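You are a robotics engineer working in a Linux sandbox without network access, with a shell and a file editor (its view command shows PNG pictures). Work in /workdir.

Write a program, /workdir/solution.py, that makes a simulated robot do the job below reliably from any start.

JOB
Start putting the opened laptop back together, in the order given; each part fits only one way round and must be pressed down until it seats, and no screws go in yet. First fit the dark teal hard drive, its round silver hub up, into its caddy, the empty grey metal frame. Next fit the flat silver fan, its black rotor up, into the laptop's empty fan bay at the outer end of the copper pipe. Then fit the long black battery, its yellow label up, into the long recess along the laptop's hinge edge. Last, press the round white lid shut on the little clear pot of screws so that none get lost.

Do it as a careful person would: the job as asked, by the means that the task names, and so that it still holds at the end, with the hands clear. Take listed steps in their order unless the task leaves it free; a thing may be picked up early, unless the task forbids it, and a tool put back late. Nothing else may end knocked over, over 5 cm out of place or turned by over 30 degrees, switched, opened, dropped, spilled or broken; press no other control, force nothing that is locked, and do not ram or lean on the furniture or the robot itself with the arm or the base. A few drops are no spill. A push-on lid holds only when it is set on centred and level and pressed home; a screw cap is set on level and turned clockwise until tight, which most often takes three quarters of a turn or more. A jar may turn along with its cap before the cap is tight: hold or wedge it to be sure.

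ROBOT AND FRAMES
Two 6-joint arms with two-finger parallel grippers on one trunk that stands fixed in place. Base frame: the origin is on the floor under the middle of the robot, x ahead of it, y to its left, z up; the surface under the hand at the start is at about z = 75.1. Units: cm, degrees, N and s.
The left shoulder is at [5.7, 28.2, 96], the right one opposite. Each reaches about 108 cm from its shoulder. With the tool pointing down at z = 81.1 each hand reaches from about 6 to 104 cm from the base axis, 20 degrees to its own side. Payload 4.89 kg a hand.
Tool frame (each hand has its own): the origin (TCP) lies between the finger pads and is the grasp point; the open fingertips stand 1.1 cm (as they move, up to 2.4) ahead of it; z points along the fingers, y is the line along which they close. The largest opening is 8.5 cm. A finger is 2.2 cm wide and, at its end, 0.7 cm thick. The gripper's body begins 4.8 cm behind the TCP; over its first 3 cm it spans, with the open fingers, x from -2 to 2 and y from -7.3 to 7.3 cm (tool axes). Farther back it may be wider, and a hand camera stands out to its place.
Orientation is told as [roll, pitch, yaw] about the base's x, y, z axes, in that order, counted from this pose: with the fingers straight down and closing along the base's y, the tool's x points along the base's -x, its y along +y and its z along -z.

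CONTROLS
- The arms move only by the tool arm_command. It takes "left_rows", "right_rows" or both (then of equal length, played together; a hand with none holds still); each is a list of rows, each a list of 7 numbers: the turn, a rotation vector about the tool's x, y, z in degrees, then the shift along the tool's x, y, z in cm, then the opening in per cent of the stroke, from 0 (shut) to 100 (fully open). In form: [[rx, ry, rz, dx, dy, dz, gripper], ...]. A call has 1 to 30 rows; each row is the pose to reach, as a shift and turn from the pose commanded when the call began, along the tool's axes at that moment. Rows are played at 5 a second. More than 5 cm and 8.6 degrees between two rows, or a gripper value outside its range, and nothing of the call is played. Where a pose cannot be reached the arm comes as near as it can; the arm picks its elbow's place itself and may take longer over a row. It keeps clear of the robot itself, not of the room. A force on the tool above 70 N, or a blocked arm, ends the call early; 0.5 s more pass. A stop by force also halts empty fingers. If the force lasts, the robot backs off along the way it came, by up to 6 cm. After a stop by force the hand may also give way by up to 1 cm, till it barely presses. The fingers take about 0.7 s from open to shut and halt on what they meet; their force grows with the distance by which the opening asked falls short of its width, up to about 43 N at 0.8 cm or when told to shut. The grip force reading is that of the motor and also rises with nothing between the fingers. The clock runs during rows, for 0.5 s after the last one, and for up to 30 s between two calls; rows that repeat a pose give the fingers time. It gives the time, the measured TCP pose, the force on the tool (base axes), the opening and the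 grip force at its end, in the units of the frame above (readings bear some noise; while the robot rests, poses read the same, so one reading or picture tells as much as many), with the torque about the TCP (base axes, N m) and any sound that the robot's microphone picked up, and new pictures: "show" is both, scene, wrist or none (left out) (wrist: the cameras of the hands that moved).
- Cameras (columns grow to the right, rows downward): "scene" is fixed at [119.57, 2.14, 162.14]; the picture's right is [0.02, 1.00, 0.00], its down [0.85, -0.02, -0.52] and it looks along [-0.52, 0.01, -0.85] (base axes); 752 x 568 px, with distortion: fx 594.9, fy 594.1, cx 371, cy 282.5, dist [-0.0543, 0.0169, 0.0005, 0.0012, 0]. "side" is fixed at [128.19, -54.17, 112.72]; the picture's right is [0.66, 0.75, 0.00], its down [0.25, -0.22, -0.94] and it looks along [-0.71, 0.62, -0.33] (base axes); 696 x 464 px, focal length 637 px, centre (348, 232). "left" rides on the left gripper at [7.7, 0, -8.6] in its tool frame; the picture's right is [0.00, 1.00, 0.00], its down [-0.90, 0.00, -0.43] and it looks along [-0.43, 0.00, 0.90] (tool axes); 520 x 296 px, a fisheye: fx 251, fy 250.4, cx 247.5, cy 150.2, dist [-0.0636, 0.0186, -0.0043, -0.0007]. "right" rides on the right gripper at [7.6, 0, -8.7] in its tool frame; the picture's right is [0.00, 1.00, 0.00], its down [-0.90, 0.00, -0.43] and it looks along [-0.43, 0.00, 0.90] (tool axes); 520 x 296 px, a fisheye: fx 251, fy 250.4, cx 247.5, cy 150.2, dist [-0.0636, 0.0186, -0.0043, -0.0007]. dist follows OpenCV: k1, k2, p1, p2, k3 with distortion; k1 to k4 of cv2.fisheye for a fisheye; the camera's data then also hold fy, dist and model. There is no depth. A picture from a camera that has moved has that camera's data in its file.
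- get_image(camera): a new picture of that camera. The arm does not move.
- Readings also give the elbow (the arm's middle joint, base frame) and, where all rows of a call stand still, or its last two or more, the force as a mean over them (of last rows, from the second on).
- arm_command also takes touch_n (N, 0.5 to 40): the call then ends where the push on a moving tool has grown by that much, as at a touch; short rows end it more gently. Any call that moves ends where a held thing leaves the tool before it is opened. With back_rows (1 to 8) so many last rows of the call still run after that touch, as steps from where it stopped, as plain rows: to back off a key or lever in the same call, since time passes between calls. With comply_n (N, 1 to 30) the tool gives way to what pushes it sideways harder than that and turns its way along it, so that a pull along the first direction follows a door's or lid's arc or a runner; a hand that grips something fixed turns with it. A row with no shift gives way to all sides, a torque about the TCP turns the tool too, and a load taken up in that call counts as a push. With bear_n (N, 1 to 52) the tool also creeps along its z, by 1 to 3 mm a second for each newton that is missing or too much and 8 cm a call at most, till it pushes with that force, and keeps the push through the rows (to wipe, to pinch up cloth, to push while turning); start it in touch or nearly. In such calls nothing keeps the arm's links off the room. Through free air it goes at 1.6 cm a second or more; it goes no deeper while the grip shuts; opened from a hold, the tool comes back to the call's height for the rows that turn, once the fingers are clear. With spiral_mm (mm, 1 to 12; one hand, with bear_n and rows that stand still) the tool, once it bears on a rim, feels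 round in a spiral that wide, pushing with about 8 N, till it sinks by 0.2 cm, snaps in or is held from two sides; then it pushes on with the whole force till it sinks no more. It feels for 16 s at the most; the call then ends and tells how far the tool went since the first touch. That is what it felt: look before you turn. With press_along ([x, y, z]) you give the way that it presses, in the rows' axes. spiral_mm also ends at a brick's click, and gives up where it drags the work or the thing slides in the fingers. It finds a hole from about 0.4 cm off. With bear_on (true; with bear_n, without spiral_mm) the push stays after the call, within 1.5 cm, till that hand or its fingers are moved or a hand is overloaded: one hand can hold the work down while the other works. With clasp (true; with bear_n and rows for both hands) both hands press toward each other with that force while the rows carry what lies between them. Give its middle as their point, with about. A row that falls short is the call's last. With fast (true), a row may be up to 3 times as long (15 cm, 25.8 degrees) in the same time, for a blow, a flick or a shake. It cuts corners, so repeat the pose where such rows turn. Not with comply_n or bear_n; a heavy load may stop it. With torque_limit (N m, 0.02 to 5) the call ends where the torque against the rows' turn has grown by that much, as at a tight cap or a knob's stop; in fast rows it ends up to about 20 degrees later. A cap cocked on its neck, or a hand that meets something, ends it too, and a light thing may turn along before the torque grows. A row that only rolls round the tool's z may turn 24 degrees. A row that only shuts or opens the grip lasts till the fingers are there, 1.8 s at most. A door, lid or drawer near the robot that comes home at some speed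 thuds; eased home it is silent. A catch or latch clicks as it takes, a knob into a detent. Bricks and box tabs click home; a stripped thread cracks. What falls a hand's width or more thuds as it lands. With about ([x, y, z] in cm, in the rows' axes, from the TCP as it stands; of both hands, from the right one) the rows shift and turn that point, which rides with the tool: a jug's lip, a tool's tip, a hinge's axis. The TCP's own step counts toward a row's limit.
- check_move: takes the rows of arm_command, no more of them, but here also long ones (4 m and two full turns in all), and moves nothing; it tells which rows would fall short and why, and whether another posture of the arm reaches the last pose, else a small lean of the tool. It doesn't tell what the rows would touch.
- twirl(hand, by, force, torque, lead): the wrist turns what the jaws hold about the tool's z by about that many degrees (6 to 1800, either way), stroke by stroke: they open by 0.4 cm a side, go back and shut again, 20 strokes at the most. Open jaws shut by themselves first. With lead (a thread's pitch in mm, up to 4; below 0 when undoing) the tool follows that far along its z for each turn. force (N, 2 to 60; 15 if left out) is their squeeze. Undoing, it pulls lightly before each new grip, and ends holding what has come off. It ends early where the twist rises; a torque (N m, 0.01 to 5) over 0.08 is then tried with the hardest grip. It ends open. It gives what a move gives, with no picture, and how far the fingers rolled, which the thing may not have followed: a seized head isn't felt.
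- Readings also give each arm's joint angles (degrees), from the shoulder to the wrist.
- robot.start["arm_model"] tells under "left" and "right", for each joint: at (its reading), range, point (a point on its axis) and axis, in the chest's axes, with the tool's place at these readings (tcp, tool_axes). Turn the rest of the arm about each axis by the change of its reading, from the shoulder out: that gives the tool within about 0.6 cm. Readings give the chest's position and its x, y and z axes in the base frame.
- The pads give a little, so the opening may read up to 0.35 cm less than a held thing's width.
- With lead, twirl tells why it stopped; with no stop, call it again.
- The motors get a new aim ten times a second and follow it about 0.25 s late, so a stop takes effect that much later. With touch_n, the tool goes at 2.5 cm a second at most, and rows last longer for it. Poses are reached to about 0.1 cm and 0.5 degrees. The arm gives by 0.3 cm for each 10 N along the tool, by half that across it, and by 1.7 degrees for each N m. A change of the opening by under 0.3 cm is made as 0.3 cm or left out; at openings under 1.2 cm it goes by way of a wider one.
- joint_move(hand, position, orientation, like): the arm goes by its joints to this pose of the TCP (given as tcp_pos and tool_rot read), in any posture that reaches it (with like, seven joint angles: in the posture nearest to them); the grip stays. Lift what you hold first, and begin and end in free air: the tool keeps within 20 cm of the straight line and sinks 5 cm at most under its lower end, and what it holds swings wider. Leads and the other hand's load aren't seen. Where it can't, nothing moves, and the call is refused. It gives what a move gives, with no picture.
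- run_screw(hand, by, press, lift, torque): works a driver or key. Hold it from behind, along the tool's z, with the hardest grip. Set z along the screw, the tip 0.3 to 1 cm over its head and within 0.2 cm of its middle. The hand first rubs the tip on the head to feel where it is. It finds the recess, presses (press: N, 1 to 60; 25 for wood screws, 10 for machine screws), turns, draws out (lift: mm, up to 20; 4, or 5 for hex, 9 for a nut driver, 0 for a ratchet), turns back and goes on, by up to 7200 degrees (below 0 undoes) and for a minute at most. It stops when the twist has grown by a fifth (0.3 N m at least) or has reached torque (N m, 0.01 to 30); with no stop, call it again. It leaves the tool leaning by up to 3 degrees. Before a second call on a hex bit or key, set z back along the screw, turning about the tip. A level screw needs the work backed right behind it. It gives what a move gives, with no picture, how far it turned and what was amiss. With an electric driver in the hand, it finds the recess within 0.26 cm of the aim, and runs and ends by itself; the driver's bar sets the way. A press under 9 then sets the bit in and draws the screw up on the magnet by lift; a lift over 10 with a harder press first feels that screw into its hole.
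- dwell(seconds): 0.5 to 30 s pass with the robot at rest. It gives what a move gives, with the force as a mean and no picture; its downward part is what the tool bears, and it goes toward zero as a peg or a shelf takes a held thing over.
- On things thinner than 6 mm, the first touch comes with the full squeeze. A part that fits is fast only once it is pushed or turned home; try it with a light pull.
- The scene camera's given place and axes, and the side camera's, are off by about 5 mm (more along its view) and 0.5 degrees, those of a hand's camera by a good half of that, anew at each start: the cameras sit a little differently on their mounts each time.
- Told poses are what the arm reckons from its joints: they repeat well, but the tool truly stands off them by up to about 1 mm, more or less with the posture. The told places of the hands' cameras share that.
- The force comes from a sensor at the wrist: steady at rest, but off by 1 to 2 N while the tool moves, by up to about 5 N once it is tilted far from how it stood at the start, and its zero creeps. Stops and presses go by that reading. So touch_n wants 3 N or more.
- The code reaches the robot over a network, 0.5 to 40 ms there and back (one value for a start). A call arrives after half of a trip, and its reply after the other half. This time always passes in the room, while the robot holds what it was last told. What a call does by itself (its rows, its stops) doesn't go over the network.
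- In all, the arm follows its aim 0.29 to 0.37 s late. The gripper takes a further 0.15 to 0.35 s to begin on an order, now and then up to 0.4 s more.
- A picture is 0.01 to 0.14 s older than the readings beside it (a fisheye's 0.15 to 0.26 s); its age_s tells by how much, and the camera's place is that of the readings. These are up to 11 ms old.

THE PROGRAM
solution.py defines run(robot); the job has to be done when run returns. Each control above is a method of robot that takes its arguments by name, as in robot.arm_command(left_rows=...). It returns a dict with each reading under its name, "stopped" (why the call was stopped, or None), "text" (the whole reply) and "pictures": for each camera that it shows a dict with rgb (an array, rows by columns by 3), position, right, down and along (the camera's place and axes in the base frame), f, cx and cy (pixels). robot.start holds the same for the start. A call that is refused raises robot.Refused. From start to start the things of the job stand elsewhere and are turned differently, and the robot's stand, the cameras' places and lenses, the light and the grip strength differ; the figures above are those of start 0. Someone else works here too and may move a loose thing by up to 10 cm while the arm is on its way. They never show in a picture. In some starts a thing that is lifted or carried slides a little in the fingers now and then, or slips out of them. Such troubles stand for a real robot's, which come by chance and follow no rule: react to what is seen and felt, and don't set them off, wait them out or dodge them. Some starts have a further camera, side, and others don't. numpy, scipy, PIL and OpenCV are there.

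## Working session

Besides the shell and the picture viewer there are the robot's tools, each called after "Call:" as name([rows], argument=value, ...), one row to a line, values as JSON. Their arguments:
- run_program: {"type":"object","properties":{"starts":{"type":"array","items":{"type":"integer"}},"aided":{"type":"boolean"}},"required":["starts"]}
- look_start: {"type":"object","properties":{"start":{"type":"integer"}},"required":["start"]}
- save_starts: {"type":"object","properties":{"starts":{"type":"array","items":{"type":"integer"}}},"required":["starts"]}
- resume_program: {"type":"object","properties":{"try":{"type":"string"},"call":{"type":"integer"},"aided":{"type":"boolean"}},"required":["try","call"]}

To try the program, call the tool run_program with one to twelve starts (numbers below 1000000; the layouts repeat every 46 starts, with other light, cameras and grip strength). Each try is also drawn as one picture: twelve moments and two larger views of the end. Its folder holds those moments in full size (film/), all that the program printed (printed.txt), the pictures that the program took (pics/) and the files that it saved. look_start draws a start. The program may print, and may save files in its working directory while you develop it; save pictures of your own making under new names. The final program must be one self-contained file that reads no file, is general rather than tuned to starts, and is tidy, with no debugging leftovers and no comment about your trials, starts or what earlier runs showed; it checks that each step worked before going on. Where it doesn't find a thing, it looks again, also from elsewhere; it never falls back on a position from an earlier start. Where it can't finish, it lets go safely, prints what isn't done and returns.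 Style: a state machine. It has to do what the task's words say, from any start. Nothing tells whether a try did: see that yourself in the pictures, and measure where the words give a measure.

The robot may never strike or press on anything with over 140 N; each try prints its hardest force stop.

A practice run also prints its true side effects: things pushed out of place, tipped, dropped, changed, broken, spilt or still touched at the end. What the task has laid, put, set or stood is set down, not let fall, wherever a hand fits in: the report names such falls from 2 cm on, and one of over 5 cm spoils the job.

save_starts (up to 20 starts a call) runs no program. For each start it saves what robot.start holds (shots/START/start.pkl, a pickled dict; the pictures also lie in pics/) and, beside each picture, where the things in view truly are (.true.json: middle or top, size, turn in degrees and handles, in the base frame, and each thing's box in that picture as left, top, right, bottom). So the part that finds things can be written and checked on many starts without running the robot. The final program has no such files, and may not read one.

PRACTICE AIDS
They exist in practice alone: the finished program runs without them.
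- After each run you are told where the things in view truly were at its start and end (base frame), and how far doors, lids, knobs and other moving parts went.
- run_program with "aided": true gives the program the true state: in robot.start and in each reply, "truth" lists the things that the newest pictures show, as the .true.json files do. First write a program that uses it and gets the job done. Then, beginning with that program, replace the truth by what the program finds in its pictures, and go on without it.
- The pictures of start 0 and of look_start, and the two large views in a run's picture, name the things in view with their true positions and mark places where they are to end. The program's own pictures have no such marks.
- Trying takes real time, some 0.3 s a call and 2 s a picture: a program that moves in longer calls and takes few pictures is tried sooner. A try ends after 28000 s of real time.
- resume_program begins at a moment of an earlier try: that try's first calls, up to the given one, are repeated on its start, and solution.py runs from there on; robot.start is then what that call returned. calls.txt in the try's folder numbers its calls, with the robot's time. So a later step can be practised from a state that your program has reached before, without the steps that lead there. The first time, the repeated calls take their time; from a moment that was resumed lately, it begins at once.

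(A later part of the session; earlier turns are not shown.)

Call:
run_program(starts=[150,151,152,153,154,155,156,157,158,159,160,161])

```text
start 150: the program ran to its end; ended at 168 s after 106 calls; force stops 0; side effects: none; picture: runs/058_start150/film.png
truly, at the start (base frame, cm): drive caddy middle [78.7, 7.7, 75.4], turned 168.0 degrees; opened laptop middle [49.6, 13.3, 76.5], turned -89.0 degrees; screw pot middle [60.3, -9.0, 76.1], turned -90.0 degrees; solid state drive middle [75.5, -33.0, 75.4], turned -98.0 degrees; screw pot lid middle [57.0, -18.0, 75.4], turned -90.0 degrees; 4 GB memory module middle [55.9, 21.2, 76.6], turned -89.0 degrees; 8 GB memory module middle [82.0, -40.0, 75.2], turned -78.0 degrees; copper heat sink middle [47.3, 24.5, 76.6], turned -89.0 degrees; toothbrush middle [54.9, -8.3, 75.8], turned 23.0 degrees; wireless card middle [46.8, 18.1, 76.7], turned -89.0 degrees; laptop screen lid middle [49.7, 13.3, 75.3], turned to -0.0 degrees (shut 0.0, open 130.0); laptop battery middle [68.6, 11.4, 75.5], turned -90.0 degrees; hard drive middle [79.0, 18.0, 75.4], turned 0.0 degrees; laptop charging plug middle [96.5, -28.9, 75.5], turned 0.0 degrees; caddy screw middle [88.0, 33.0, 76.3], turned -90.0 degrees; fan screw middle [88.5, 31.5, 76.3], turned -90.0 degrees
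truly, at the end (base frame, cm): drive caddy middle [78.8, 8.2, 75.4], turned 167.0 degrees; opened laptop middle [49.6, 13.3, 76.5], turned -89.0 degrees; screw pot middle [60.3, -9.0, 76.1], turned -90.0 degrees; copper heat sink middle [47.3, 24.5, 76.6], turned -89.0 degrees; 4 GB memory module middle [55.9, 21.2, 76.6], turned -89.0 degrees; wireless card middle [46.8, 18.1, 76.7], turned -89.0 degrees; screw pot lid middle [57.0, -18.0, 75.4], turned -90.0 degrees; solid state drive middle [75.5, -33.0, 75.4], turned -98.0 degrees; laptop screen lid middle [49.7, 13.3, 75.3], turned to -0.0 degrees (shut 0.0, open 130.0)
truly, parts that move: laptop screen lid turns from 0 (shut) to 130 (open) degrees: -0 at the start, -0 to -0 on the way, -0 at the end; fan rotor turns from 0 (shut) to 360 (open) degrees: 0 at the start, 0 to 0 on the way, 0 at the end
drop (-0.08 -0.84 2.14 | 1.13 t0.0)
hard drive f p ASIDE g f p DROP g f PINCH g f P f

start 151: the program ran to its end; ended at 287 s after 199 calls; force stops 0; side effects: none; picture: runs/058_start151/film.png
truly, at the start (base frame, cm): drive caddy middle [77.2, -5.9, 75.4], turned -7.0 degrees; opened laptop middle [54.6, 18.3, 76.5], turned -89.0 degrees; screw pot middle [65.3, -4.0, 76.1], turned -90.0 degrees; screw pot lid middle [62.0, -13.0, 75.4], turned -90.0 degrees; wireless card middle [51.8, 23.1, 76.7], turned -89.0 degrees; copper heat sink middle [52.3, 29.5, 76.6], turned -89.0 degrees; 4 GB memory module middle [60.9, 26.2, 76.6], turned -89.0 degrees; toothbrush middle [59.9, -3.3, 75.8], turned 23.0 degrees; laptop screen lid middle [54.7, 18.3, 75.3], turned to -0.0 degrees (shut 0.0, open 130.0); laptop battery middle [73.6, 16.4, 75.5], turned -90.0 degrees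; solid state drive middle [80.5, -28.0, 75.4], turned -98.0 degrees; hard drive middle [84.0, 23.0, 75.4], turned 0.0 degrees
truly, at the end (base frame, cm): drive caddy middle [77.5, -5.4, 75.4], turned -6.0 degrees; opened laptop middle [54.6, 18.3, 76.5], turned -89.0 degrees; screw pot middle [65.3, -4.0, 76.1], turned -90.0 degrees; copper heat sink middle [52.3, 29.5, 76.6], turned -89.0 degrees; wireless card middle [51.8, 23.1, 76.7], turned -89.0 degrees; 4 GB memory module middle [60.9, 26.2, 76.6], turned -89.0 degrees; laptop screen lid middle [54.7, 18.3, 75.3], turned to -0.0 degrees (shut 0.0, open 130.0)
truly, parts that move: laptop screen lid turns from 0 (shut) to 130 (open) degrees: -0 at the start, -0 to -0 on the way, -0 at the end; fan rotor turns from 0 (shut) to 360 (open) degrees: 0 at the start, 0 to 0 on the way, 0 at the end
drop (-0.82 0.90 2.14 | 0.37 t0.0)
drop (-0.74 -0.47 2.14 | 0.57 t0.0)
hard drive f p DROP g f SLIDE f p g f p3 SLIP f p g f p1 g f p3 DROP g f p c l g f P f

start 152: the program ran to its end; ended at 260 s after 176 calls; force stops 0; side effects: none; picture: runs/058_start152/film.png
truly, at the start (base frame, cm): drive caddy middle [90.2, -19.7, 75.4], turned -136.0 degrees; opened laptop middle [49.6, 8.3, 76.5], turned -89.0 degrees; screw pot middle [60.3, -14.0, 76.1], turned -90.0 degrees; 4 GB memory module middle [55.9, 16.2, 76.6], turned -89.0 degrees; screw pot lid middle [57.0, -23.0, 75.4], turned -90.0 degrees; toothbrush middle [54.9, -13.3, 75.8], turned 23.0 degrees; copper heat sink middle [47.3, 19.5, 76.6], turned -89.0 degrees; wireless card middle [46.8, 13.1, 76.7], turned -89.0 degrees; laptop screen lid middle [49.7, 8.3, 75.3], turned to -0.0 degrees (shut 0.0, open 130.0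); laptop battery middle [68.6, 6.4, 75.5], turned -90.0 degrees; hard drive middle [79.0, 13.0, 75.4], turned 0.0 degrees; solid state drive middle [75.5, -38.0, 75.4], turned -98.0 degrees; caddy screw middle [90.0, 26.0, 76.3], turned -90.0 degrees; steel parts dish middle [90.0, 28.0, 76.6], turned -90.0 degrees; fan rotor middle [91.0, 11.0, 75.4], turned to 0.0 degrees (shut 0.0, open 360.0); laptop fan middle [91.6, 10.8, 75.4], turned -90.0 degrees
truly, at the end (base frame, cm): drive caddy middle [90.7, -19.0, 75.4], turned -136.0 degrees; opened laptop middle [49.6, 8.3, 76.5], turned -89.0 degrees; screw pot middle [60.3, -14.0, 76.1], turned -90.0 degrees; copper heat sink middle [47.3, 19.5, 76.6], turned -89.0 degrees; screw pot lid middle [57.0, -23.0, 75.4], turned -90.0 degrees; solid state drive middle [75.5, -38.0, 75.4], turned -98.0 degrees; 4 GB memory module middle [55.9, 16.2, 76.6], turned -89.0 degrees; wireless card middle [46.8, 13.1, 76.7], turned -89.0 degrees
truly, parts that move: laptop screen lid turns from 0 (shut) to 130 (open) degrees: -0 at the start, -0 to -0 on the way, -0 at the end; fan rotor turns from 0 (shut) to 360 (open) degrees: 0 at the start, 0 to 0 on the way, 0 at the end
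drop (-1.85 0.75 2.14 | -1.90 t0.0)
drop (-0.32 0.36 2.14 | -0.03 t0.0)
hard drive f p DROP g f SLIDE f p g f p1 g f p3 DROP g f p c l g f P f

start 153: the program ran to its end; ended at 526 s after 347 calls; force stops 0; side effects: caddy was pushed out of place; picture: runs/058_start153/film.png
truly, at the start (base frame, cm): drive caddy middle [88.6, -2.4, 75.4], turned 128.0 degrees; opened laptop middle [54.6, 8.3, 76.5], turned -89.0 degrees; screw pot middle [65.3, -14.0, 76.1], turned -90.0 degrees; screw pot lid middle [62.0, -23.0, 75.4], turned -90.0 degrees; toothbrush middle [59.9, -13.3, 75.8], turned 23.0 degrees; 4 GB memory module middle [60.9, 16.2, 76.6], turned -89.0 degrees; solid state drive middle [80.5, -38.0, 75.4], turned -98.0 degrees; copper heat sink middle [52.3, 19.5, 76.6], turned -89.0 degrees; wireless card middle [51.8, 13.1, 76.7], turned -89.0 degrees; laptop screen lid middle [54.7, 8.3, 75.3], turned to -0.0 degrees (shut 0.0, open 130.0); laptop battery middle [73.6, 6.4, 75.5], turned -90.0 degrees; hard drive middle [84.0, 13.0, 75.4], turned 0.0 degrees; 8 GB memory module middle [87.0, -45.0, 75.2], turned -78.0 degrees; steel parts dish middle [95.0, 28.0, 76.6], turned -90.0 degrees
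truly, at the end (base frame, cm): drive caddy middle [84.4, -11.5, 75.4], turned -165.0 degrees; opened laptop middle [54.6, 8.3, 76.5], turned -89.0 degrees; screw pot middle [65.3, -14.0, 76.1], turned -90.0 degrees; copper heat sink middle [52.3, 19.5, 76.6], turned -89.0 degrees; screw pot lid middle [62.0, -23.0, 75.4], turned -90.0 degrees; wireless card middle [51.8, 13.1, 76.7], turned -89.0 degrees
truly, parts that move: laptop screen lid turns from 0 (shut) to 130 (open) degrees: -0 at the start, -0 to -0 on the way, -0 at the end; fan rotor turns from 0 (shut) to 360 (open) degrees: 0 at the start, 0 to 0 on the way, 0 at the end
drop (-2.19 0.55 2.14 | 0.68 t0.0)
drop (-0.27 0.95 2.14 | 3.29 t0.0)
hard drive f p DROP g f SLIDE f SLIDE f SLIDE f SLIDE f SLIDE f p g f p3 shut f p1 g f p2 DROP g f p shut f p1 c ASIDE SHORT SHORT SHORT SHORT g f p c SLIP f p c l g f P f

start 154: the program ran to its end; ended at 185 s after 111 calls; force stops 0; side effects: none; picture: runs/058_start154/film.png
truly, at the start (base frame, cm): drive caddy middle [84.9, -3.1, 75.4], turned 131.0 degrees; opened laptop middle [49.6, 13.3, 76.5], turned -89.0 degrees; screw pot middle [60.3, -9.0, 76.1], turned -90.0 degrees; solid state drive middle [75.5, -33.0, 75.4], turned -98.0 degrees; 4 GB memory module middle [55.9, 21.2, 76.6], turned -89.0 degrees; 8 GB memory module middle [82.0, -40.0, 75.2], turned -78.0 degrees; copper heat sink middle [47.3, 24.5, 76.6], turned -89.0 degrees; screw pot lid middle [57.0, -18.0, 75.4], turned -90.0 degrees; hard drive middle [79.0, 18.0, 75.4], turned 0.0 degrees; wireless card middle [46.8, 18.1, 76.7], turned -89.0 degrees; steel parts dish middle [90.0, 33.0, 76.6], turned -90.0 degrees; laptop battery middle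 [68.6, 11.4, 75.5], turned -90.0 degrees; laptop charging plug middle [96.5, -28.9, 75.5], turned 0.0 degrees; laptop screen lid middle [49.7, 13.3, 75.3], turned to -0.0 degrees (shut 0.0, open 130.0); toothbrush middle [54.9, -8.3, 75.8], turned 23.0 degrees; charger lead middle [97.9, -49.9, 75.3]
truly, at the end (base frame, cm): drive caddy middle [84.9, -3.0, 75.4], turned 131.0 degrees; opened laptop middle [49.6, 13.3, 76.5], turned -89.0 degrees; screw pot middle [60.3, -9.0, 76.1], turned -90.0 degrees; copper heat sink middle [47.3, 24.5, 76.6], turned -89.0 degrees; 4 GB memory module middle [55.9, 21.2, 76.6], turned -89.0 degrees; wireless card middle [46.8, 18.1, 76.7], turned -89.0 degrees; screw pot lid middle [57.0, -18.0, 75.4], turned -90.0 degrees; laptop screen lid middle [49.7, 13.3, 75.3], turned to -0.0 degrees (shut 0.0, open 130.0); solid state drive middle [75.5, -33.0, 75.4], turned -98.0 degrees
truly, parts that move: laptop screen lid turns from 0 (shut) to 130 (open) degrees: -0 at the start, -0 to -0 on the way, -0 at the end; fan rotor turns from 0 (shut) to 360 (open) degrees: 0 at the start, 0 to 0 on the way, 0 at the end
drop (0.24 -0.30 2.14 | 0.24 t0.0)
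hard drive f p DROP g f P f PINCH g f P f

start 155: the program ran to its end; ended at 361 s after 235 calls; force stops 0; side effects: none; picture: runs/058_start155/film.png
truly, at the start (base frame, cm): drive caddy middle [94.0, -6.7, 75.4], turned 57.0 degrees; opened laptop middle [54.6, 13.3, 76.5], turned -89.0 degrees; screw pot middle [65.3, -9.0, 76.1], turned -90.0 degrees; 4 GB memory module middle [60.9, 21.2, 76.6], turned -89.0 degrees; copper heat sink middle [52.3, 24.5, 76.6], turned -89.0 degrees; solid state drive middle [80.5, -33.0, 75.4], turned -98.0 degrees; wireless card middle [51.8, 18.1, 76.7], turned -89.0 degrees; laptop screen lid middle [54.7, 13.3, 75.3], turned to -0.0 degrees (shut 0.0, open 130.0); 8 GB memory module middle [87.0, -40.0, 75.2], turned -78.0 degrees; screw pot lid middle [62.0, -18.0, 75.4], turned -90.0 degrees; laptop battery middle [73.6, 11.4, 75.5], turned -90.0 degrees; hard drive middle [84.0, 18.0, 75.4], turned 0.0 degrees; toothbrush middle [59.9, -8.3, 75.8], turned 23.0 degrees; laptop charging plug middle [101.5, -28.9, 75.5], turned 0.0 degrees; steel parts dish middle [95.0, 33.0, 76.6], turned -90.0 degrees; charger lead middle [102.9, -49.9, 75.3]
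truly, at the end (base frame, cm): drive caddy middle [93.7, -6.3, 75.4], turned 59.0 degrees; opened laptop middle [54.6, 13.3, 76.5], turned -89.0 degrees; screw pot middle [65.3, -9.0, 76.1], turned -90.0 degrees; copper heat sink middle [52.3, 24.5, 76.6], turned -89.0 degrees; wireless card middle [51.8, 18.1, 76.7], turned -89.0 degrees; 4 GB memory module middle [60.9, 21.2, 76.6], turned -89.0 degrees; screw pot lid middle [62.0, -18.0, 75.4], turned -90.0 degrees
truly, parts that move: laptop screen lid turns from 0 (shut) to 130 (open) degrees: -0 at the start, -0 to -0 on the way, -0 at the end; fan rotor turns from 0 (shut) to 360 (open) degrees: 0 at the start, 0 to 0 on the way, 0 at the end
drop (-0.86 -0.98 2.14 | 2.89 t0.0)
drop (-1.48 1.12 2.14 | 8.47 t0.0)
hard drive f p ASIDE g f p DROP g f SLIDE f SLIDE f p g f p3 shut f p1 DROP g f p c l g f P f

start 156: the program ran to its end; ended at 218 s after 145 calls; force stops 0; side effects: none; picture: runs/058_start156/film.png
truly, at the start (base frame, cm): drive caddy middle [84.1, -12.8, 75.4], turned 9.0 degrees; opened laptop middle [44.6, 13.3, 76.5], turned -89.0 degrees; screw pot middle [55.3, -9.0, 76.1], turned -90.0 degrees; solid state drive middle [70.5, -33.0, 75.4], turned -98.0 degrees; 8 GB memory module middle [77.0, -40.0, 75.2], turned -78.0 degrees; laptop charging plug middle [91.5, -28.9, 75.5], turned 0.0 degrees; 4 GB memory module middle [50.9, 21.2, 76.6], turned -89.0 degrees; screw pot lid middle [52.0, -18.0, 75.4], turned -90.0 degrees; copper heat sink middle [42.3, 24.5, 76.6], turned -89.0 degrees; small cross-head screwdriver middle [100.0, -31.7, 75.8], turned -90.0 degrees; hard drive middle [74.0, 18.0, 75.4], turned 0.0 degrees; steel parts dish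 middle [85.0, 33.0, 76.6], turned -90.0 degrees; toothbrush middle [49.9, -8.3, 75.8], turned 23.0 degrees; wireless card middle [41.8, 18.1, 76.7], turned -89.0 degrees; laptop battery middle [63.6, 11.4, 75.5], turned -90.0 degrees; charger lead middle [92.9, -49.9, 75.3]
truly, at the end (base frame, cm): drive caddy middle [85.1, -13.2, 75.4], turned 8.0 degrees; opened laptop middle [44.6, 13.3, 76.5], turned -89.0 degrees; screw pot middle [55.3, -9.0, 76.1], turned -90.0 degrees; copper heat sink middle [42.3, 24.5, 76.6], turned -89.0 degrees; 4 GB memory module middle [50.9, 21.2, 76.6], turned -89.0 degrees; wireless card middle [41.8, 18.1, 76.7], turned -89.0 degrees; solid state drive middle [70.5, -33.0, 75.4], turned -98.0 degrees; screw pot lid middle [52.0, -18.0, 75.4], turned -90.0 degrees; laptop charger cord middle [69.3, -72.2, 77.6]; 8 GB memory module middle [77.0, -40.0, 75.2], turned -78.0 degrees; laptop screen lid middle [44.7, 13.3, 75.3], turned to -0.0 degrees (shut 0.0, open 130.0)
truly, parts that move: erase button slides from 0 (shut) to 2 (open) mm: -0 at the start, -0 to -0 on the way, -0 at the end; laptop screen lid turns from 0 (shut) to 130 (open) degrees: -0 at the start, -0 to -0 on the way, -0 at the end; fan rotor turns from 0 (shut) to 360 (open) degrees: 0 at the start, 0 to 0 on the way, 0 at the end
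drop (-0.28 0.55 2.14 | 3.58 t0.0)
drop (-0.06 -0.53 2.14 | -2.05 t0.0)
hard drive f p shut f p1 DROP g f p DROP g f SLIDE f PINCH g f P f

start 157: the program ran to its end; ended at 151 s after 88 calls; force stops 0; side effects: none; picture: runs/058_start157/film.png
truly, at the start (base frame, cm): drive caddy middle [79.0, -1.4, 75.4], turned 151.0 degrees; opened laptop middle [44.6, 18.3, 76.5], turned -89.0 degrees; screw pot middle [55.3, -4.0, 76.1], turned -90.0 degrees; 4 GB memory module middle [50.9, 26.2, 76.6], turned -89.0 degrees; solid state drive middle [70.5, -28.0, 75.4], turned -98.0 degrees; hard drive middle [74.0, 23.0, 75.4], turned 0.0 degrees; screw pot lid middle [52.0, -13.0, 75.4], turned -90.0 degrees; steel parts dish middle [85.0, 38.0, 76.6], turned -90.0 degrees; laptop battery middle [63.6, 16.4, 75.5], turned -90.0 degrees; copper heat sink middle [42.3, 29.5, 76.6], turned -89.0 degrees; toothbrush middle [49.9, -3.3, 75.8], turned 23.0 degrees; 8 GB memory module middle [77.0, -35.0, 75.2], turned -78.0 degrees; wireless card middle [41.8, 23.1, 76.7], turned -89.0 degrees; wireless card screw middle [40.3, 23.0, 76.6], turned -89.0 degrees; laptop screen lid middle [44.7, 18.3, 75.3], turned to -0.0 degrees (shut 0.0, open 130.0); laptop charging plug middle [91.5, -23.9, 75.5], turned 0.0 degrees
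truly, at the end (base frame, cm): drive caddy middle [78.6, -2.1, 75.4], turned 151.0 degrees; opened laptop middle [44.6, 18.3, 76.5], turned -89.0 degrees; screw pot middle [55.3, -4.0, 76.1], turned -90.0 degrees; copper heat sink middle [42.3, 29.5, 76.6], turned -89.0 degrees; 4 GB memory module middle [50.9, 26.2, 76.6], turned -89.0 degrees; wireless card middle [41.8, 23.1, 76.7], turned -89.0 degrees; laptop charger cord middle [69.3, -67.2, 77.6]; laptop screen lid middle [44.7, 18.3, 75.3], turned to -0.0 degrees (shut 0.0, open 130.0); solid state drive middle [70.5, -28.0, 75.4], turned -98.0 degrees
truly, parts that move: laptop screen lid turns from 0 (shut) to 130 (open) degrees: -0 at the start, -0 to -0 on the way, -0 at the end; fan rotor turns from 0 (shut) to 360 (open) degrees: 0 at the start, 0 to 0 on the way, 0 at the end
drop (0.05 1.21 2.14 | -2.23 t0.0)
hard drive f p DROP g f PINCH g f P f

start 158: the program ran to its end; ended at 237 s after 150 calls; force stops 0; side effects: none; picture: runs/058_start158/film.png
truly, at the start (base frame, cm): drive caddy middle [81.7, -4.5, 75.4], turned 48.0 degrees; opened laptop middle [49.6, 18.3, 76.5], turned -89.0 degrees; screw pot middle [60.3, -4.0, 76.1], turned -90.0 degrees; 4 GB memory module middle [55.9, 26.2, 76.6], turned -89.0 degrees; wireless card middle [46.8, 23.1, 76.7], turned -89.0 degrees; copper heat sink middle [47.3, 29.5, 76.6], turned -89.0 degrees; laptop screen lid middle [49.7, 18.3, 75.3], turned to -0.0 degrees (shut 0.0, open 130.0); solid state drive middle [75.5, -28.0, 75.4], turned -98.0 degrees; laptop battery middle [68.6, 16.4, 75.5], turned -90.0 degrees; screw pot lid middle [57.0, -13.0, 75.4], turned -90.0 degrees; 8 GB memory module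 middle [82.0, -35.0, 75.2], turned -78.0 degrees; hard drive middle [79.0, 23.0, 75.4], turned 0.0 degrees; toothbrush middle [54.9, -3.3, 75.8], turned 23.0 degrees; laptop charging plug middle [96.5, -23.9, 75.5], turned 0.0 degrees; steel parts dish middle [90.0, 38.0, 76.6], turned -90.0 degrees; fan rotor middle [91.0, 21.0, 75.4], turned to 0.0 degrees (shut 0.0, open 360.0)
truly, at the end (base frame, cm): drive caddy middle [81.8, -1.4, 75.4], turned 58.0 degrees; opened laptop middle [49.6, 18.3, 76.5], turned -89.0 degrees; screw pot middle [60.3, -4.0, 76.1], turned -90.0 degrees; copper heat sink middle [47.3, 29.5, 76.6], turned -89.0 degrees; wireless card middle [46.8, 23.1, 76.7], turned -89.0 degrees; 4 GB memory module middle [55.9, 26.2, 76.6], turned -89.0 degrees; laptop screen lid middle [49.7, 18.3, 75.3], turned to -0.0 degrees (shut 0.0, open 130.0); laptop charger cord middle [74.3, -67.2, 77.6]
truly, parts that move: laptop screen lid turns from 0 (shut) to 130 (open) degrees: -0 at the start, -0 to -0 on the way, -0 at the end; fan rotor turns from 0 (shut) to 360 (open) degrees: 0 at the start, 0 to 0 on the way, 0 at the end
drop (-2.07 0.27 2.14 | -4.83 t0.0)
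drop (0.34 1.24 2.14 | 5.69 t0.0)
hard drive f p DROP g f SLIDE f p DROP g f p c l g f P f

start 159: the program ran to its end; ended at 224 s after 149 calls; force stops 0; side effects: none; picture: runs/058_start159/film.png
truly, at the start (base frame, cm): drive caddy middle [74.9, -13.1, 75.4], turned -132.0 degrees; opened laptop middle [49.6, 18.3, 76.5], turned -89.0 degrees; screw pot middle [60.3, -4.0, 76.1], turned -90.0 degrees; screw pot lid middle [57.0, -13.0, 75.4], turned -90.0 degrees; 4 GB memory module middle [55.9, 26.2, 76.6], turned -89.0 degrees; toothbrush middle [54.9, -3.3, 75.8], turned 23.0 degrees; hard drive middle [79.0, 23.0, 75.4], turned 0.0 degrees; solid state drive middle [75.5, -28.0, 75.4], turned -98.0 degrees; laptop battery middle [68.6, 16.4, 75.5], turned -90.0 degrees; copper heat sink middle [47.3, 29.5, 76.6], turned -89.0 degrees; wireless card middle [46.8, 23.1, 76.7], turned -89.0 degrees; steel parts dish middle [90.0, 38.0, 76.6], turned -90.0 degrees; laptop screen lid middle [49.7, 18.3, 75.3], turned to -0.0 degrees (shut 0.0, open 130.0); 8 GB memory module middle [82.0, -35.0, 75.2], turned -78.0 degrees; fan rotor middle [91.0, 21.0, 75.4], turned to 0.0 degrees (shut 0.0, open 360.0); laptop fan middle [91.6, 20.8, 75.4], turned -90.0 degrees
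truly, at the end (base frame, cm): drive caddy middle [74.8, -13.2, 75.4], turned -132.0 degrees; opened laptop middle [49.6, 18.3, 76.5], turned -89.0 degrees; screw pot middle [60.3, -4.0, 76.1], turned -90.0 degrees; copper heat sink middle [47.3, 29.5, 76.6], turned -89.0 degrees; wireless card middle [46.8, 23.1, 76.7], turned -89.0 degrees; 4 GB memory module middle [55.9, 26.2, 76.6], turned -89.0 degrees; laptop screen lid middle [49.7, 18.3, 75.3], turned to -0.0 degrees (shut 0.0, open 130.0); laptop charger cord middle [74.3, -67.2, 77.6]
truly, parts that move: laptop screen lid turns from 0 (shut) to 130 (open) degrees: -0 at the start, -0 to -0 on the way, -0 at the end; fan rotor turns from 0 (shut) to 360 (open) degrees: 0 at the start, 0 to 0 on the way, 0 at the end
drop (-1.19 0.51 2.14 | 0.43 t0.0)
hard drive f p DROP g f P f P f P f P f P f

start 160: the program ran to its end; ended at 290 s after 191 calls; force stops 0; side effects: none; picture: runs/058_start160/film.png
truly, at the start (base frame, cm): drive caddy middle [81.5, -12.4, 75.4], turned 167.0 degrees; opened laptop middle [54.6, 13.3, 76.5], turned -89.0 degrees; screw pot middle [65.3, -9.0, 76.1], turned -90.0 degrees; screw pot lid middle [62.0, -18.0, 75.4], turned -90.0 degrees; copper heat sink middle [52.3, 24.5, 76.6], turned -89.0 degrees; toothbrush middle [59.9, -8.3, 75.8], turned 23.0 degrees; 4 GB memory module middle [60.9, 21.2, 76.6], turned -89.0 degrees; wireless card middle [51.8, 18.1, 76.7], turned -89.0 degrees; laptop screen lid middle [54.7, 13.3, 75.3], turned to -0.0 degrees (shut 0.0, open 130.0); solid state drive middle [80.5, -33.0, 75.4], turned -98.0 degrees; laptop battery middle [73.6, 11.4, 75.5], turned -90.0 degrees; hard drive middle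 [84.0, 18.0, 75.4], turned 0.0 degrees; 8 GB memory module middle [87.0, -40.0, 75.2], turned -78.0 degrees; steel parts dish middle [95.0, 33.0, 76.6], turned -90.0 degrees
truly, at the end (base frame, cm): drive caddy middle [81.8, -11.5, 75.4], turned 164.0 degrees; opened laptop middle [54.6, 13.3, 76.5], turned -89.0 degrees; screw pot middle [65.3, -9.0, 76.1], turned -90.0 degrees; copper heat sink middle [52.3, 24.5, 76.6], turned -89.0 degrees; wireless card middle [51.8, 18.1, 76.7], turned -89.0 degrees; 4 GB memory module middle [60.9, 21.2, 76.6], turned -89.0 degrees; screw pot lid middle [62.0, -18.0, 75.4], turned -90.0 degrees
truly, parts that move: laptop screen lid turns from 0 (shut) to 130 (open) degrees: -0 at the start, -0 to -0 on the way, -0 at the end; fan rotor turns from 0 (shut) to 360 (open) degrees: 0 at the start, 0 to 0 on the way, 0 at the end
drop (0.03 0.48 2.14 | 1.19 t0.0)
drop (0.21 -0.96 2.14 | -4.56 t0.0)
hard drive f p DROP g f p g f PINCH g f PINCH g f PINCH g f p1 g f p2 DROP g f PINCH g f P f

start 161: the program ran to its end; ended at 1211 s after 781 calls; force stops 0; side effects: none; picture: runs/058_start161/film.png
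truly, at the start (base frame, cm): drive caddy middle [92.4, -5.5, 75.4], turned 121.0 degrees; opened laptop middle [49.6, 13.3, 76.5], turned -89.0 degrees; screw pot middle [60.3, -9.0, 76.1], turned -90.0 degrees; 4 GB memory module middle [55.9, 21.2, 76.6], turned -89.0 degrees; copper heat sink middle [47.3, 24.5, 76.6], turned -89.0 degrees; solid state drive middle [75.5, -33.0, 75.4], turned -98.0 degrees; screw pot lid middle [57.0, -18.0, 75.4], turned -90.0 degrees; wireless card middle [46.8, 18.1, 76.7], turned -89.0 degrees; 8 GB memory module middle [82.0, -40.0, 75.2], turned -78.0 degrees; laptop screen lid middle [49.7, 13.3, 75.3], turned to -0.0 degrees (shut 0.0, open 130.0); toothbrush middle [54.9, -8.3, 75.8], turned 23.0 degrees; laptop battery middle [68.6, 11.4, 75.5], turned -90.0 degrees; hard drive middle [79.0, 18.0, 75.4], turned 0.0 degrees; steel parts dish middle [90.0, 33.0, 76.6], turned -90.0 degrees; laptop charging plug middle [96.5, -28.9, 75.5], turned 0.0 degrees
truly, at the end (base frame, cm): drive caddy middle [79.3, 17.7, 75.4], turned 0.0 degrees; opened laptop middle [49.6, 13.3, 76.5], turned -89.0 degrees; screw pot middle [60.3, -9.0, 76.1], turned -90.0 degrees; copper heat sink middle [47.3, 24.5, 76.6], turned -89.0 degrees; 4 GB memory module middle [55.9, 21.2, 76.6], turned -89.0 degrees; wireless card middle [46.8, 18.1, 76.7], turned -89.0 degrees; screw pot lid middle [57.0, -18.0, 75.4], turned -90.0 degrees; laptop screen lid middle [49.7, 13.3, 75.3], turned to -0.0 degrees (shut 0.0, open 130.0); solid state drive middle [75.5, -33.0, 75.4], turned -98.0 degrees
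truly, parts that move: laptop screen lid turns from 0 (shut) to 130 (open) degrees: -0 at the start, -0 to -0 on the way, -0 at the end; fan rotor turns from 0 (shut) to 360 (open) degrees: 0 at the start, 0 to 0 on the way, 0 at the end
drop (-1.29 -1.28 2.14 | 5.96 t0.0)
drop (0.27 1.13 2.14 | -1.50 t0.0)
Setback: too many tries to find the hard drive
hard drive f SLIDE f p ASIDE g f p DROP g SHORT f SHORT SHORT p g f p1 shut f p2 g f p3 DROP g f PINCH SHORT SHORT SHORT SHORT SHORT SHORT SHORT SHORT SHORT g f PINCH SHORT SHORT SHORT SHORT SHORT SHORT SHORT SHORT SHORT g f PINCH SHORT SHORT SHORT SHORT SHORT SHORT SHORT SHORT SHORT g f SLIDE f p g f p1 g f p2 g f p3 g f SLIDE f p g f p1 g f p2 g f p3 g f SLIDE f p g f p1 g f p2 g f p3 g f SLIDE f p g f p1 g f p2 g f p3 g f SLIDE f P f P f P f P f P f P f p shut f p1 c ASIDE SHORT SHORT SHORT g f P f
```

```bash
cd /workdir; for r in 058_start153 058_start161; do echo "== $r"; grep -E "JUDGE|SLIDE|PINCH|PRESS|PICK|LET_GO|LOWER|CARRY|ASIDE|heard|reach" runs/$r/trace.txt | sed -E 's/ hard drive \[(left|right)\]/ \1/; s/ snapped False//' | cut -c1-150 | uniq | awk '/reach/{if(p)next;p=1;print;next}{p=0;print}' | head -52; done
```

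```text
== 058_start153
t42 c20 JUDGE left miss (15.49 -5.91 -0.06 | -127.81 t0.0)
t42 c20 PICK left left hold 0 0 -10 spare 3.6 1.2 aside None
t65 c35 LET_GO left held (0.09 0.07 -2.12 | 0.39 t10.0) w 6.96 miss (-2.16 0.67 2.13 | 0.45 t0.1)
t77 c43 JUDGE left miss (-2.08 0.59 0.45 | 0.70 t7.0)
t77 c43 SLIDE left 
t122 c70 JUDGE right miss (-2.25 0.59 0.40 | 1.25 t6.8)
t122 c70 SLIDE right 
t141 c84 JUDGE right miss (-2.28 0.59 0.40 | 1.39 t6.7)
t141 c84 SLIDE right 
t160 c98 JUDGE right miss (-2.38 0.58 0.36 | 1.77 t6.8)
t160 c98 SLIDE right 
t179 c112 JUDGE right miss (-2.33 0.60 0.40 | 1.97 t6.8)
t179 c112 SLIDE right 
t201 c129 JUDGE right miss (-2.39 0.62 0.36 | 1.58 t6.5)
t201 c129 PICK right right hold 0 180 10 spare 0.3 3.1 aside None
t222 c139 LET_GO right held None w 7.68
t233 c148 JUDGE right miss (-2.30 0.59 0.39 | 0.28 t6.6)
t233 c148 PICK right right hold 3 180 15 spare 0.2 3.1 aside None
t248 c157 LET_GO right held None w 6.05
t259 c166 JUDGE right miss (-2.18 0.48 0.42 | -0.25 t6.8)
t259 c166 PICK right right hold 1 180 15 spare 0.3 3.5 aside None
t277 c175 LET_GO right held None w 7.52
t288 c184 JUDGE right miss (-2.09 0.26 0.47 | -3.90 t5.2)
t288 c184 PICK right right hold 2 180 5 spare 0.7 3.8 aside None
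t310 c197 LET_GO right held (2.02 -0.07 -2.31 | -179.72 t4.7) w 7.15 miss (-0.31 0.96 2.08 | 3.38 t0.1)
t320 c205 JUDGE right miss (-2.08 0.48 0.38 | -4.90 t5.2)
t320 c205 PICK right right hold 0 180 5 spare 2.0 4.7 aside None
t337 c214 LET_GO right held None w 6.11
t350 c223 JUDGE right miss (-2.23 0.25 0.50 | -4.21 t5.7)
t350 c223 PICK right right hold 1 180 0 spare 2.1 4.3 aside None
t366 c235 CARRY right held (-2.05 0.04 -2.06 | -179.51 t0.6) w 6.96
t368 c238 PUT_ASIDE right held (-2.08 0.01 -2.06 | -179.52 t0.6) w 6.96
      >> t376 right hand out of reach, approached as far as the arm can: row 2 (row 2: joint 3 at its end (1 is at the shoulder); short by 0.6 cm and 
t397 c257 LET_GO right held (-2.08 0.01 -2.06 | -179.52 t0.6) w 6.96 miss (17.94 -15.00 -0.02 | -150.38 t1.1)
t413 c266 JUDGE right miss (-4.62 -20.72 -0.06 | 151.24 t0.0)
t413 c266 PICK right right hold 0 180 -10 spare 0.4 1.7 aside None
t432 c278 CARRY right held (0.02 -0.06 -2.08 | -179.76 t10.2) w 6.96
t435 c281 LET_GO right held (0.06 -0.01 -2.08 | -179.75 t10.2) w 6.0 miss (-3.88 -15.12 2.09 | 110.04 t6.1)
t447 c289 JUDGE right miss (-4.43 -17.99 -0.06 | 131.72 t0.0)
t447 c289 PICK right right hold 0 180 -10 spare 0.3 1.8 aside None
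t464 c300 CARRY right held (0.03 -0.02 -2.15 | -179.94 t10.0) w 6.96
t470 c305 LOWER right held (0.03 0.10 -2.16 | -179.84 t10.0) w 6.96
t492 c321 LET_GO right held (0.05 0.10 -2.15 | -179.86 t10.0) w 6.96 miss (0.12 0.02 0.39 | 0.16 t0.2)
t502 c330 JUDGE right miss (-0.06 0.02 -0.06 | 0.09 t0.0)
t502 c330 PRESS right 
      >> t509 heard: snap
t519 c344 JUDGE right miss (-0.03 -0.01 -0.06 | 0.07 t0.0) snapped True
== 058_start161
t41 c20 JUDGE left miss (27.50 -0.56 -0.06 | -121.13 t0.0)
t41 c20 SLIDE left 
t95 c47 JUDGE right miss (27.51 -3.66 -0.06 | -121.03 t0.0)
t100 c50 PICK right left hold 0 0 0 spare 14.6 -6.3 aside (78.91 9.89 75.10 | 0.18 t0.0)
t126 c65 PUT_ASIDE left held (-0.08 0.00 -1.90 | -0.07 t0.4) w 6.96
t139 c71 LET_GO left held (-0.08 0.00 -1.90 | -0.07 t0.4) w 6.96 miss (20.71 0.52 -0.12 | -120.99 t0.1)
t150 c80 JUDGE left miss (20.66 0.73 -0.06 | -120.65 t0.0)
t150 c80 PICK left right hold 0 0 0 spare 1.8 0.4 aside None
t185 c98 LET_GO right held (0.01 0.01 -1.91 | 0.11 t0.3) w 6.96 miss (-1.34 -1.20 2.11 | 6.02 t0.5)
      >> t189 right hand out of reach, approached as far as the arm can: row 3 (row 3: joint 3 at its end (1 is at the shoulder); short by 0.9 cm and 
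t201 c109 JUDGE right miss (-1.30 -1.24 0.39 | 4.99 t7.1)
t201 c109 PICK right right hold 0 180 0 spare 2.2 0.4 aside None
t209 c114 LET_GO right held None w 8.13
t221 c123 JUDGE right miss (-1.28 -1.23 0.39 | 4.99 t7.3)
t221 c123 PICK right right hold 1 180 -5 spare 1.2 -0.4 aside None
t234 c131 LET_GO right held None w 6.0
t246 c140 JUDGE right miss (-1.30 -1.33 0.43 | 5.13 t7.4)
t246 c140 PICK right right hold 2 180 -5 spare 1.6 -0.2 aside None
t255 c145 LET_GO right held None w 8.13
t267 c154 JUDGE right miss (-1.31 -1.32 0.40 | 5.34 t7.4)
t267 c154 PICK right right hold 3 180 10 spare 1.6 -0.1 aside None
t284 c165 LET_GO right held (-4.26 -0.06 -1.34 | -179.63 t12.3) w 6.96 miss (0.29 1.06 2.10 | -1.58 t0.3)
t295 c173 JUDGE right miss (0.15 0.87 0.35 | -1.57 t6.3)
t295 c173 PINCH right 
      >> t298 right hand out of reach, approached as far as the arm can: row 9 (row 9: joint 3 at its end (1 is at the shoulder); short by 0.2 cm and 
t314 c187 LET_GO right held None w 7.07
t324 c195 JUDGE right miss (0.12 0.87 0.37 | -1.61 t6.7)
t324 c195 PINCH right 
      >> t327 right hand out of reach, approached as far as the arm can: row 9 (row 9: joint 3 at its end (1 is at the shoulder); short by 0.2 cm and 
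t343 c209 LET_GO right held None w 7.07
t354 c217 JUDGE right miss (0.14 0.87 0.37 | -1.60 t6.5)
t354 c217 PINCH right 
      >> t357 right hand out of reach, approached as far as the arm can: row 9 (row 9: joint 3 at its end (1 is at the shoulder); short by 0.2 cm and 
t373 c231 LET_GO right held None w 7.12
t384 c239 JUDGE right miss (0.15 0.89 0.37 | -1.53 t6.9)
t384 c239 SLIDE right 
t470 c285 JUDGE left miss (0.12 0.95 0.37 | -0.73 t6.7)
t470 c285 PICK left right hold 0 180 0 spare 6.2 8.4 aside None
t489 c293 LET_GO right held None w 8.13
t500 c302 JUDGE right miss (0.11 0.89 0.38 | -1.25 t6.4)
t500 c302 PICK right right hold 1 180 0 spare 6.0 8.0 aside None
t509 c307 LET_GO right held None w 8.13
t521 c316 JUDGE right miss (0.15 0.85 0.38 | -1.22 t6.7)
t521 c316 PICK right right hold 2 180 0 spare 6.7 9.0 aside None
t529 c321 LET_GO right held None w 8.13
t541 c330 JUDGE right miss (0.13 0.86 0.38 | -1.18 t6.5)
t541 c330 PICK right right hold 3 180 0 spare 5.6 7.6 aside None
t549 c335 LET_GO right held None w 8.13
t561 c344 JUDGE right miss (0.10 0.90 0.38 | -1.14 t6.5)
t561 c344 SLIDE right 
t580 c358 JUDGE right miss (-0.08 0.71 0.33 | -0.10 t6.0)
t580 c358 PICK right right hold 0 180 0 spare 6.5 8.7 aside None
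```

```bash
cd /workdir && sed -n 158,182p src/f_job.py; sed -n 278,300p src/f_job.py; grep -E "JUDGE|SLIDE|PINCH|PRESS|PICK|LET_GO|LOWER|CARRY|ASIDE|heard" runs/058_start161/trace.txt | sed -E 's/ hard drive \[(left|right)\]/ \1/; s/ snapped False//' | cut -c1-150 | tail -32
```

```text
        in_place = all(np.abs(miss.p) < 0.45) and abs(miss.yaw) < 6.0
        if self.ear.loosened:
            return self.review
        if in_place and self.ear.snapped and step.part is FAN and not self.tries["press"]:
            return self.press       # its catch is weak, so it gets a last light press
        if in_place and (self.ear.snapped or (step in self.finished and self.tries["press"])):
            self.finished.append(self.todo.pop(0))
            return self.next_step
        self.ear.snapped = False
        astride = abs(miss.p[0]) < 2.8 and 0.12 < abs(miss.p[1]) < 1.2 and 0.15 < miss.p[2] < 0.6
        if step.part is DRIVE and astride and abs(miss.yaw) < 9.0:
            if miss.p[0] < -0.1 and self.tries["slide"] < 4:
                # A tab at the caddy's open end is in its way: it goes in past that, or out till it can be taken.
                self.sliding = DRIVE, (1.5 if miss.p[0] > -0.55 else -4.8 - miss.p[0]) * along(self.seated().yaw)
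                return self.slide
            if miss.p[0] > -0.55 and self.tries["pinch"] < 3:
                return self.pinch
        off = np.abs(miss.p) + [0, slant(miss.yaw / 2) * 2 * step.part.high[0], 0]
        if all(off < step.slack) and self.tries["press"] < (6 if step.part is DRIVE else 2):
            return self.press
        return self.plan

    def plan(self):
        """Choose a grip that serves from the table to the seat, or the move that leads to one."""
        step, part, seated = self.step, self.poses[self.step.part], self.seated()
        return self.carry if self.aside is None else self.put_aside

    def carry(self):
        """Bring the part near its seat and measure both.

        A small holder shows behind the part when that is held a little past it. The laptop's
        seats are come to from its middle, away from the table's edge.
        """
        self.look_at_held()
        hover = self.entry().at_height(TABLE_Z + self.step.carry)
        way = along((hover @ self.held.inverse()).yaw)
        if self.step.holder is LAPTOP:
            way = (self.poses[LAPTOP].p - hover.p) * [1, 1, 0] / apart(self.poses[LAPTOP], hover)
        peeks = [hover.moved(way * distance) for distance in (5.0, 3.5, 2.0, 1.0, 0.0)]
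        peeks = [peek for peek in peeks if self.hand.spare(peek @ self.held.inverse()) > -0.4]
        if peeks:
            self.haul(peeks[0])
            if self.confirm(self.step.holder, self.look_at_held(), KNOWN):
                return self.lower
        return self.put_aside

    def lower(self):
        """Feel the part down into its holder and push it home; where it meets an edge, try a little aside."""
t824 c526 JUDGE right miss (-0.07 0.68 0.36 | 0.07 t6.4)
t824 c526 PICK right right hold 2 180 0 spare 9.9 12.2 aside None
t832 c531 LET_GO right held None w 8.13
t844 c540 JUDGE right miss (-0.07 0.66 0.37 | 0.12 t6.5)
t844 c540 PICK right right hold 3 180 0 spare 8.4 10.8 aside None
t853 c545 LET_GO right held None w 8.13
t865 c554 JUDGE right miss (-0.08 0.65 0.34 | 0.02 t6.4)
t865 c554 SLIDE right 
t884 c568 JUDGE right miss (-0.08 0.39 0.34 | 0.07 t5.6)
t884 c568 PRESS right 
t912 c588 JUDGE right miss (-0.07 0.17 0.32 | 0.06 t5.7)
t912 c588 PRESS right 
t940 c608 JUDGE right miss (-0.03 0.07 0.31 | 0.08 t5.8)
t940 c608 PRESS right 
t965 c626 JUDGE right miss (-0.04 0.06 0.31 | 0.06 t5.8)
t965 c626 PRESS right 
t988 c643 JUDGE right miss (-0.04 0.04 0.31 | 0.02 t5.9)
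t988 c643 PRESS right 
t1011 c660 JUDGE right miss (-0.00 0.06 0.32 | 0.03 t5.8)
t1011 c660 PRESS right 
t1034 c677 JUDGE right miss (-0.02 0.02 0.31 | 0.01 t5.9)
t1034 c677 PICK right right hold 0 180 0 spare 9.3 12.1 aside None
t1050 c687 LET_GO right held None w 6.05
t1063 c696 JUDGE right miss (-0.03 0.02 -0.06 | -0.02 t0.0)
t1063 c696 PICK right right hold 1 180 0 spare 12.3 12.3 aside None
t1084 c710 CARRY right held (-2.07 0.02 -1.89 | 179.76 t0.1) w 7.28
t1086 c713 PUT_ASIDE right held (-2.10 0.03 -1.88 | 179.81 t0.1) w 7.28
t1110 c726 LET_GO right held (-2.10 0.03 -1.88 | 179.81 t0.1) w 7.28 miss (28.96 -16.95 -0.01 | -122.71 t0.4)
t1186 c765 JUDGE left miss (-0.14 0.02 -0.06 | 0.08 t0.0)
t1186 c765 PRESS left 
      >> t1193 heard: snap
t1204 c779 JUDGE left miss (0.02 0.05 -0.06 | -0.08 t0.0) snapped True
```

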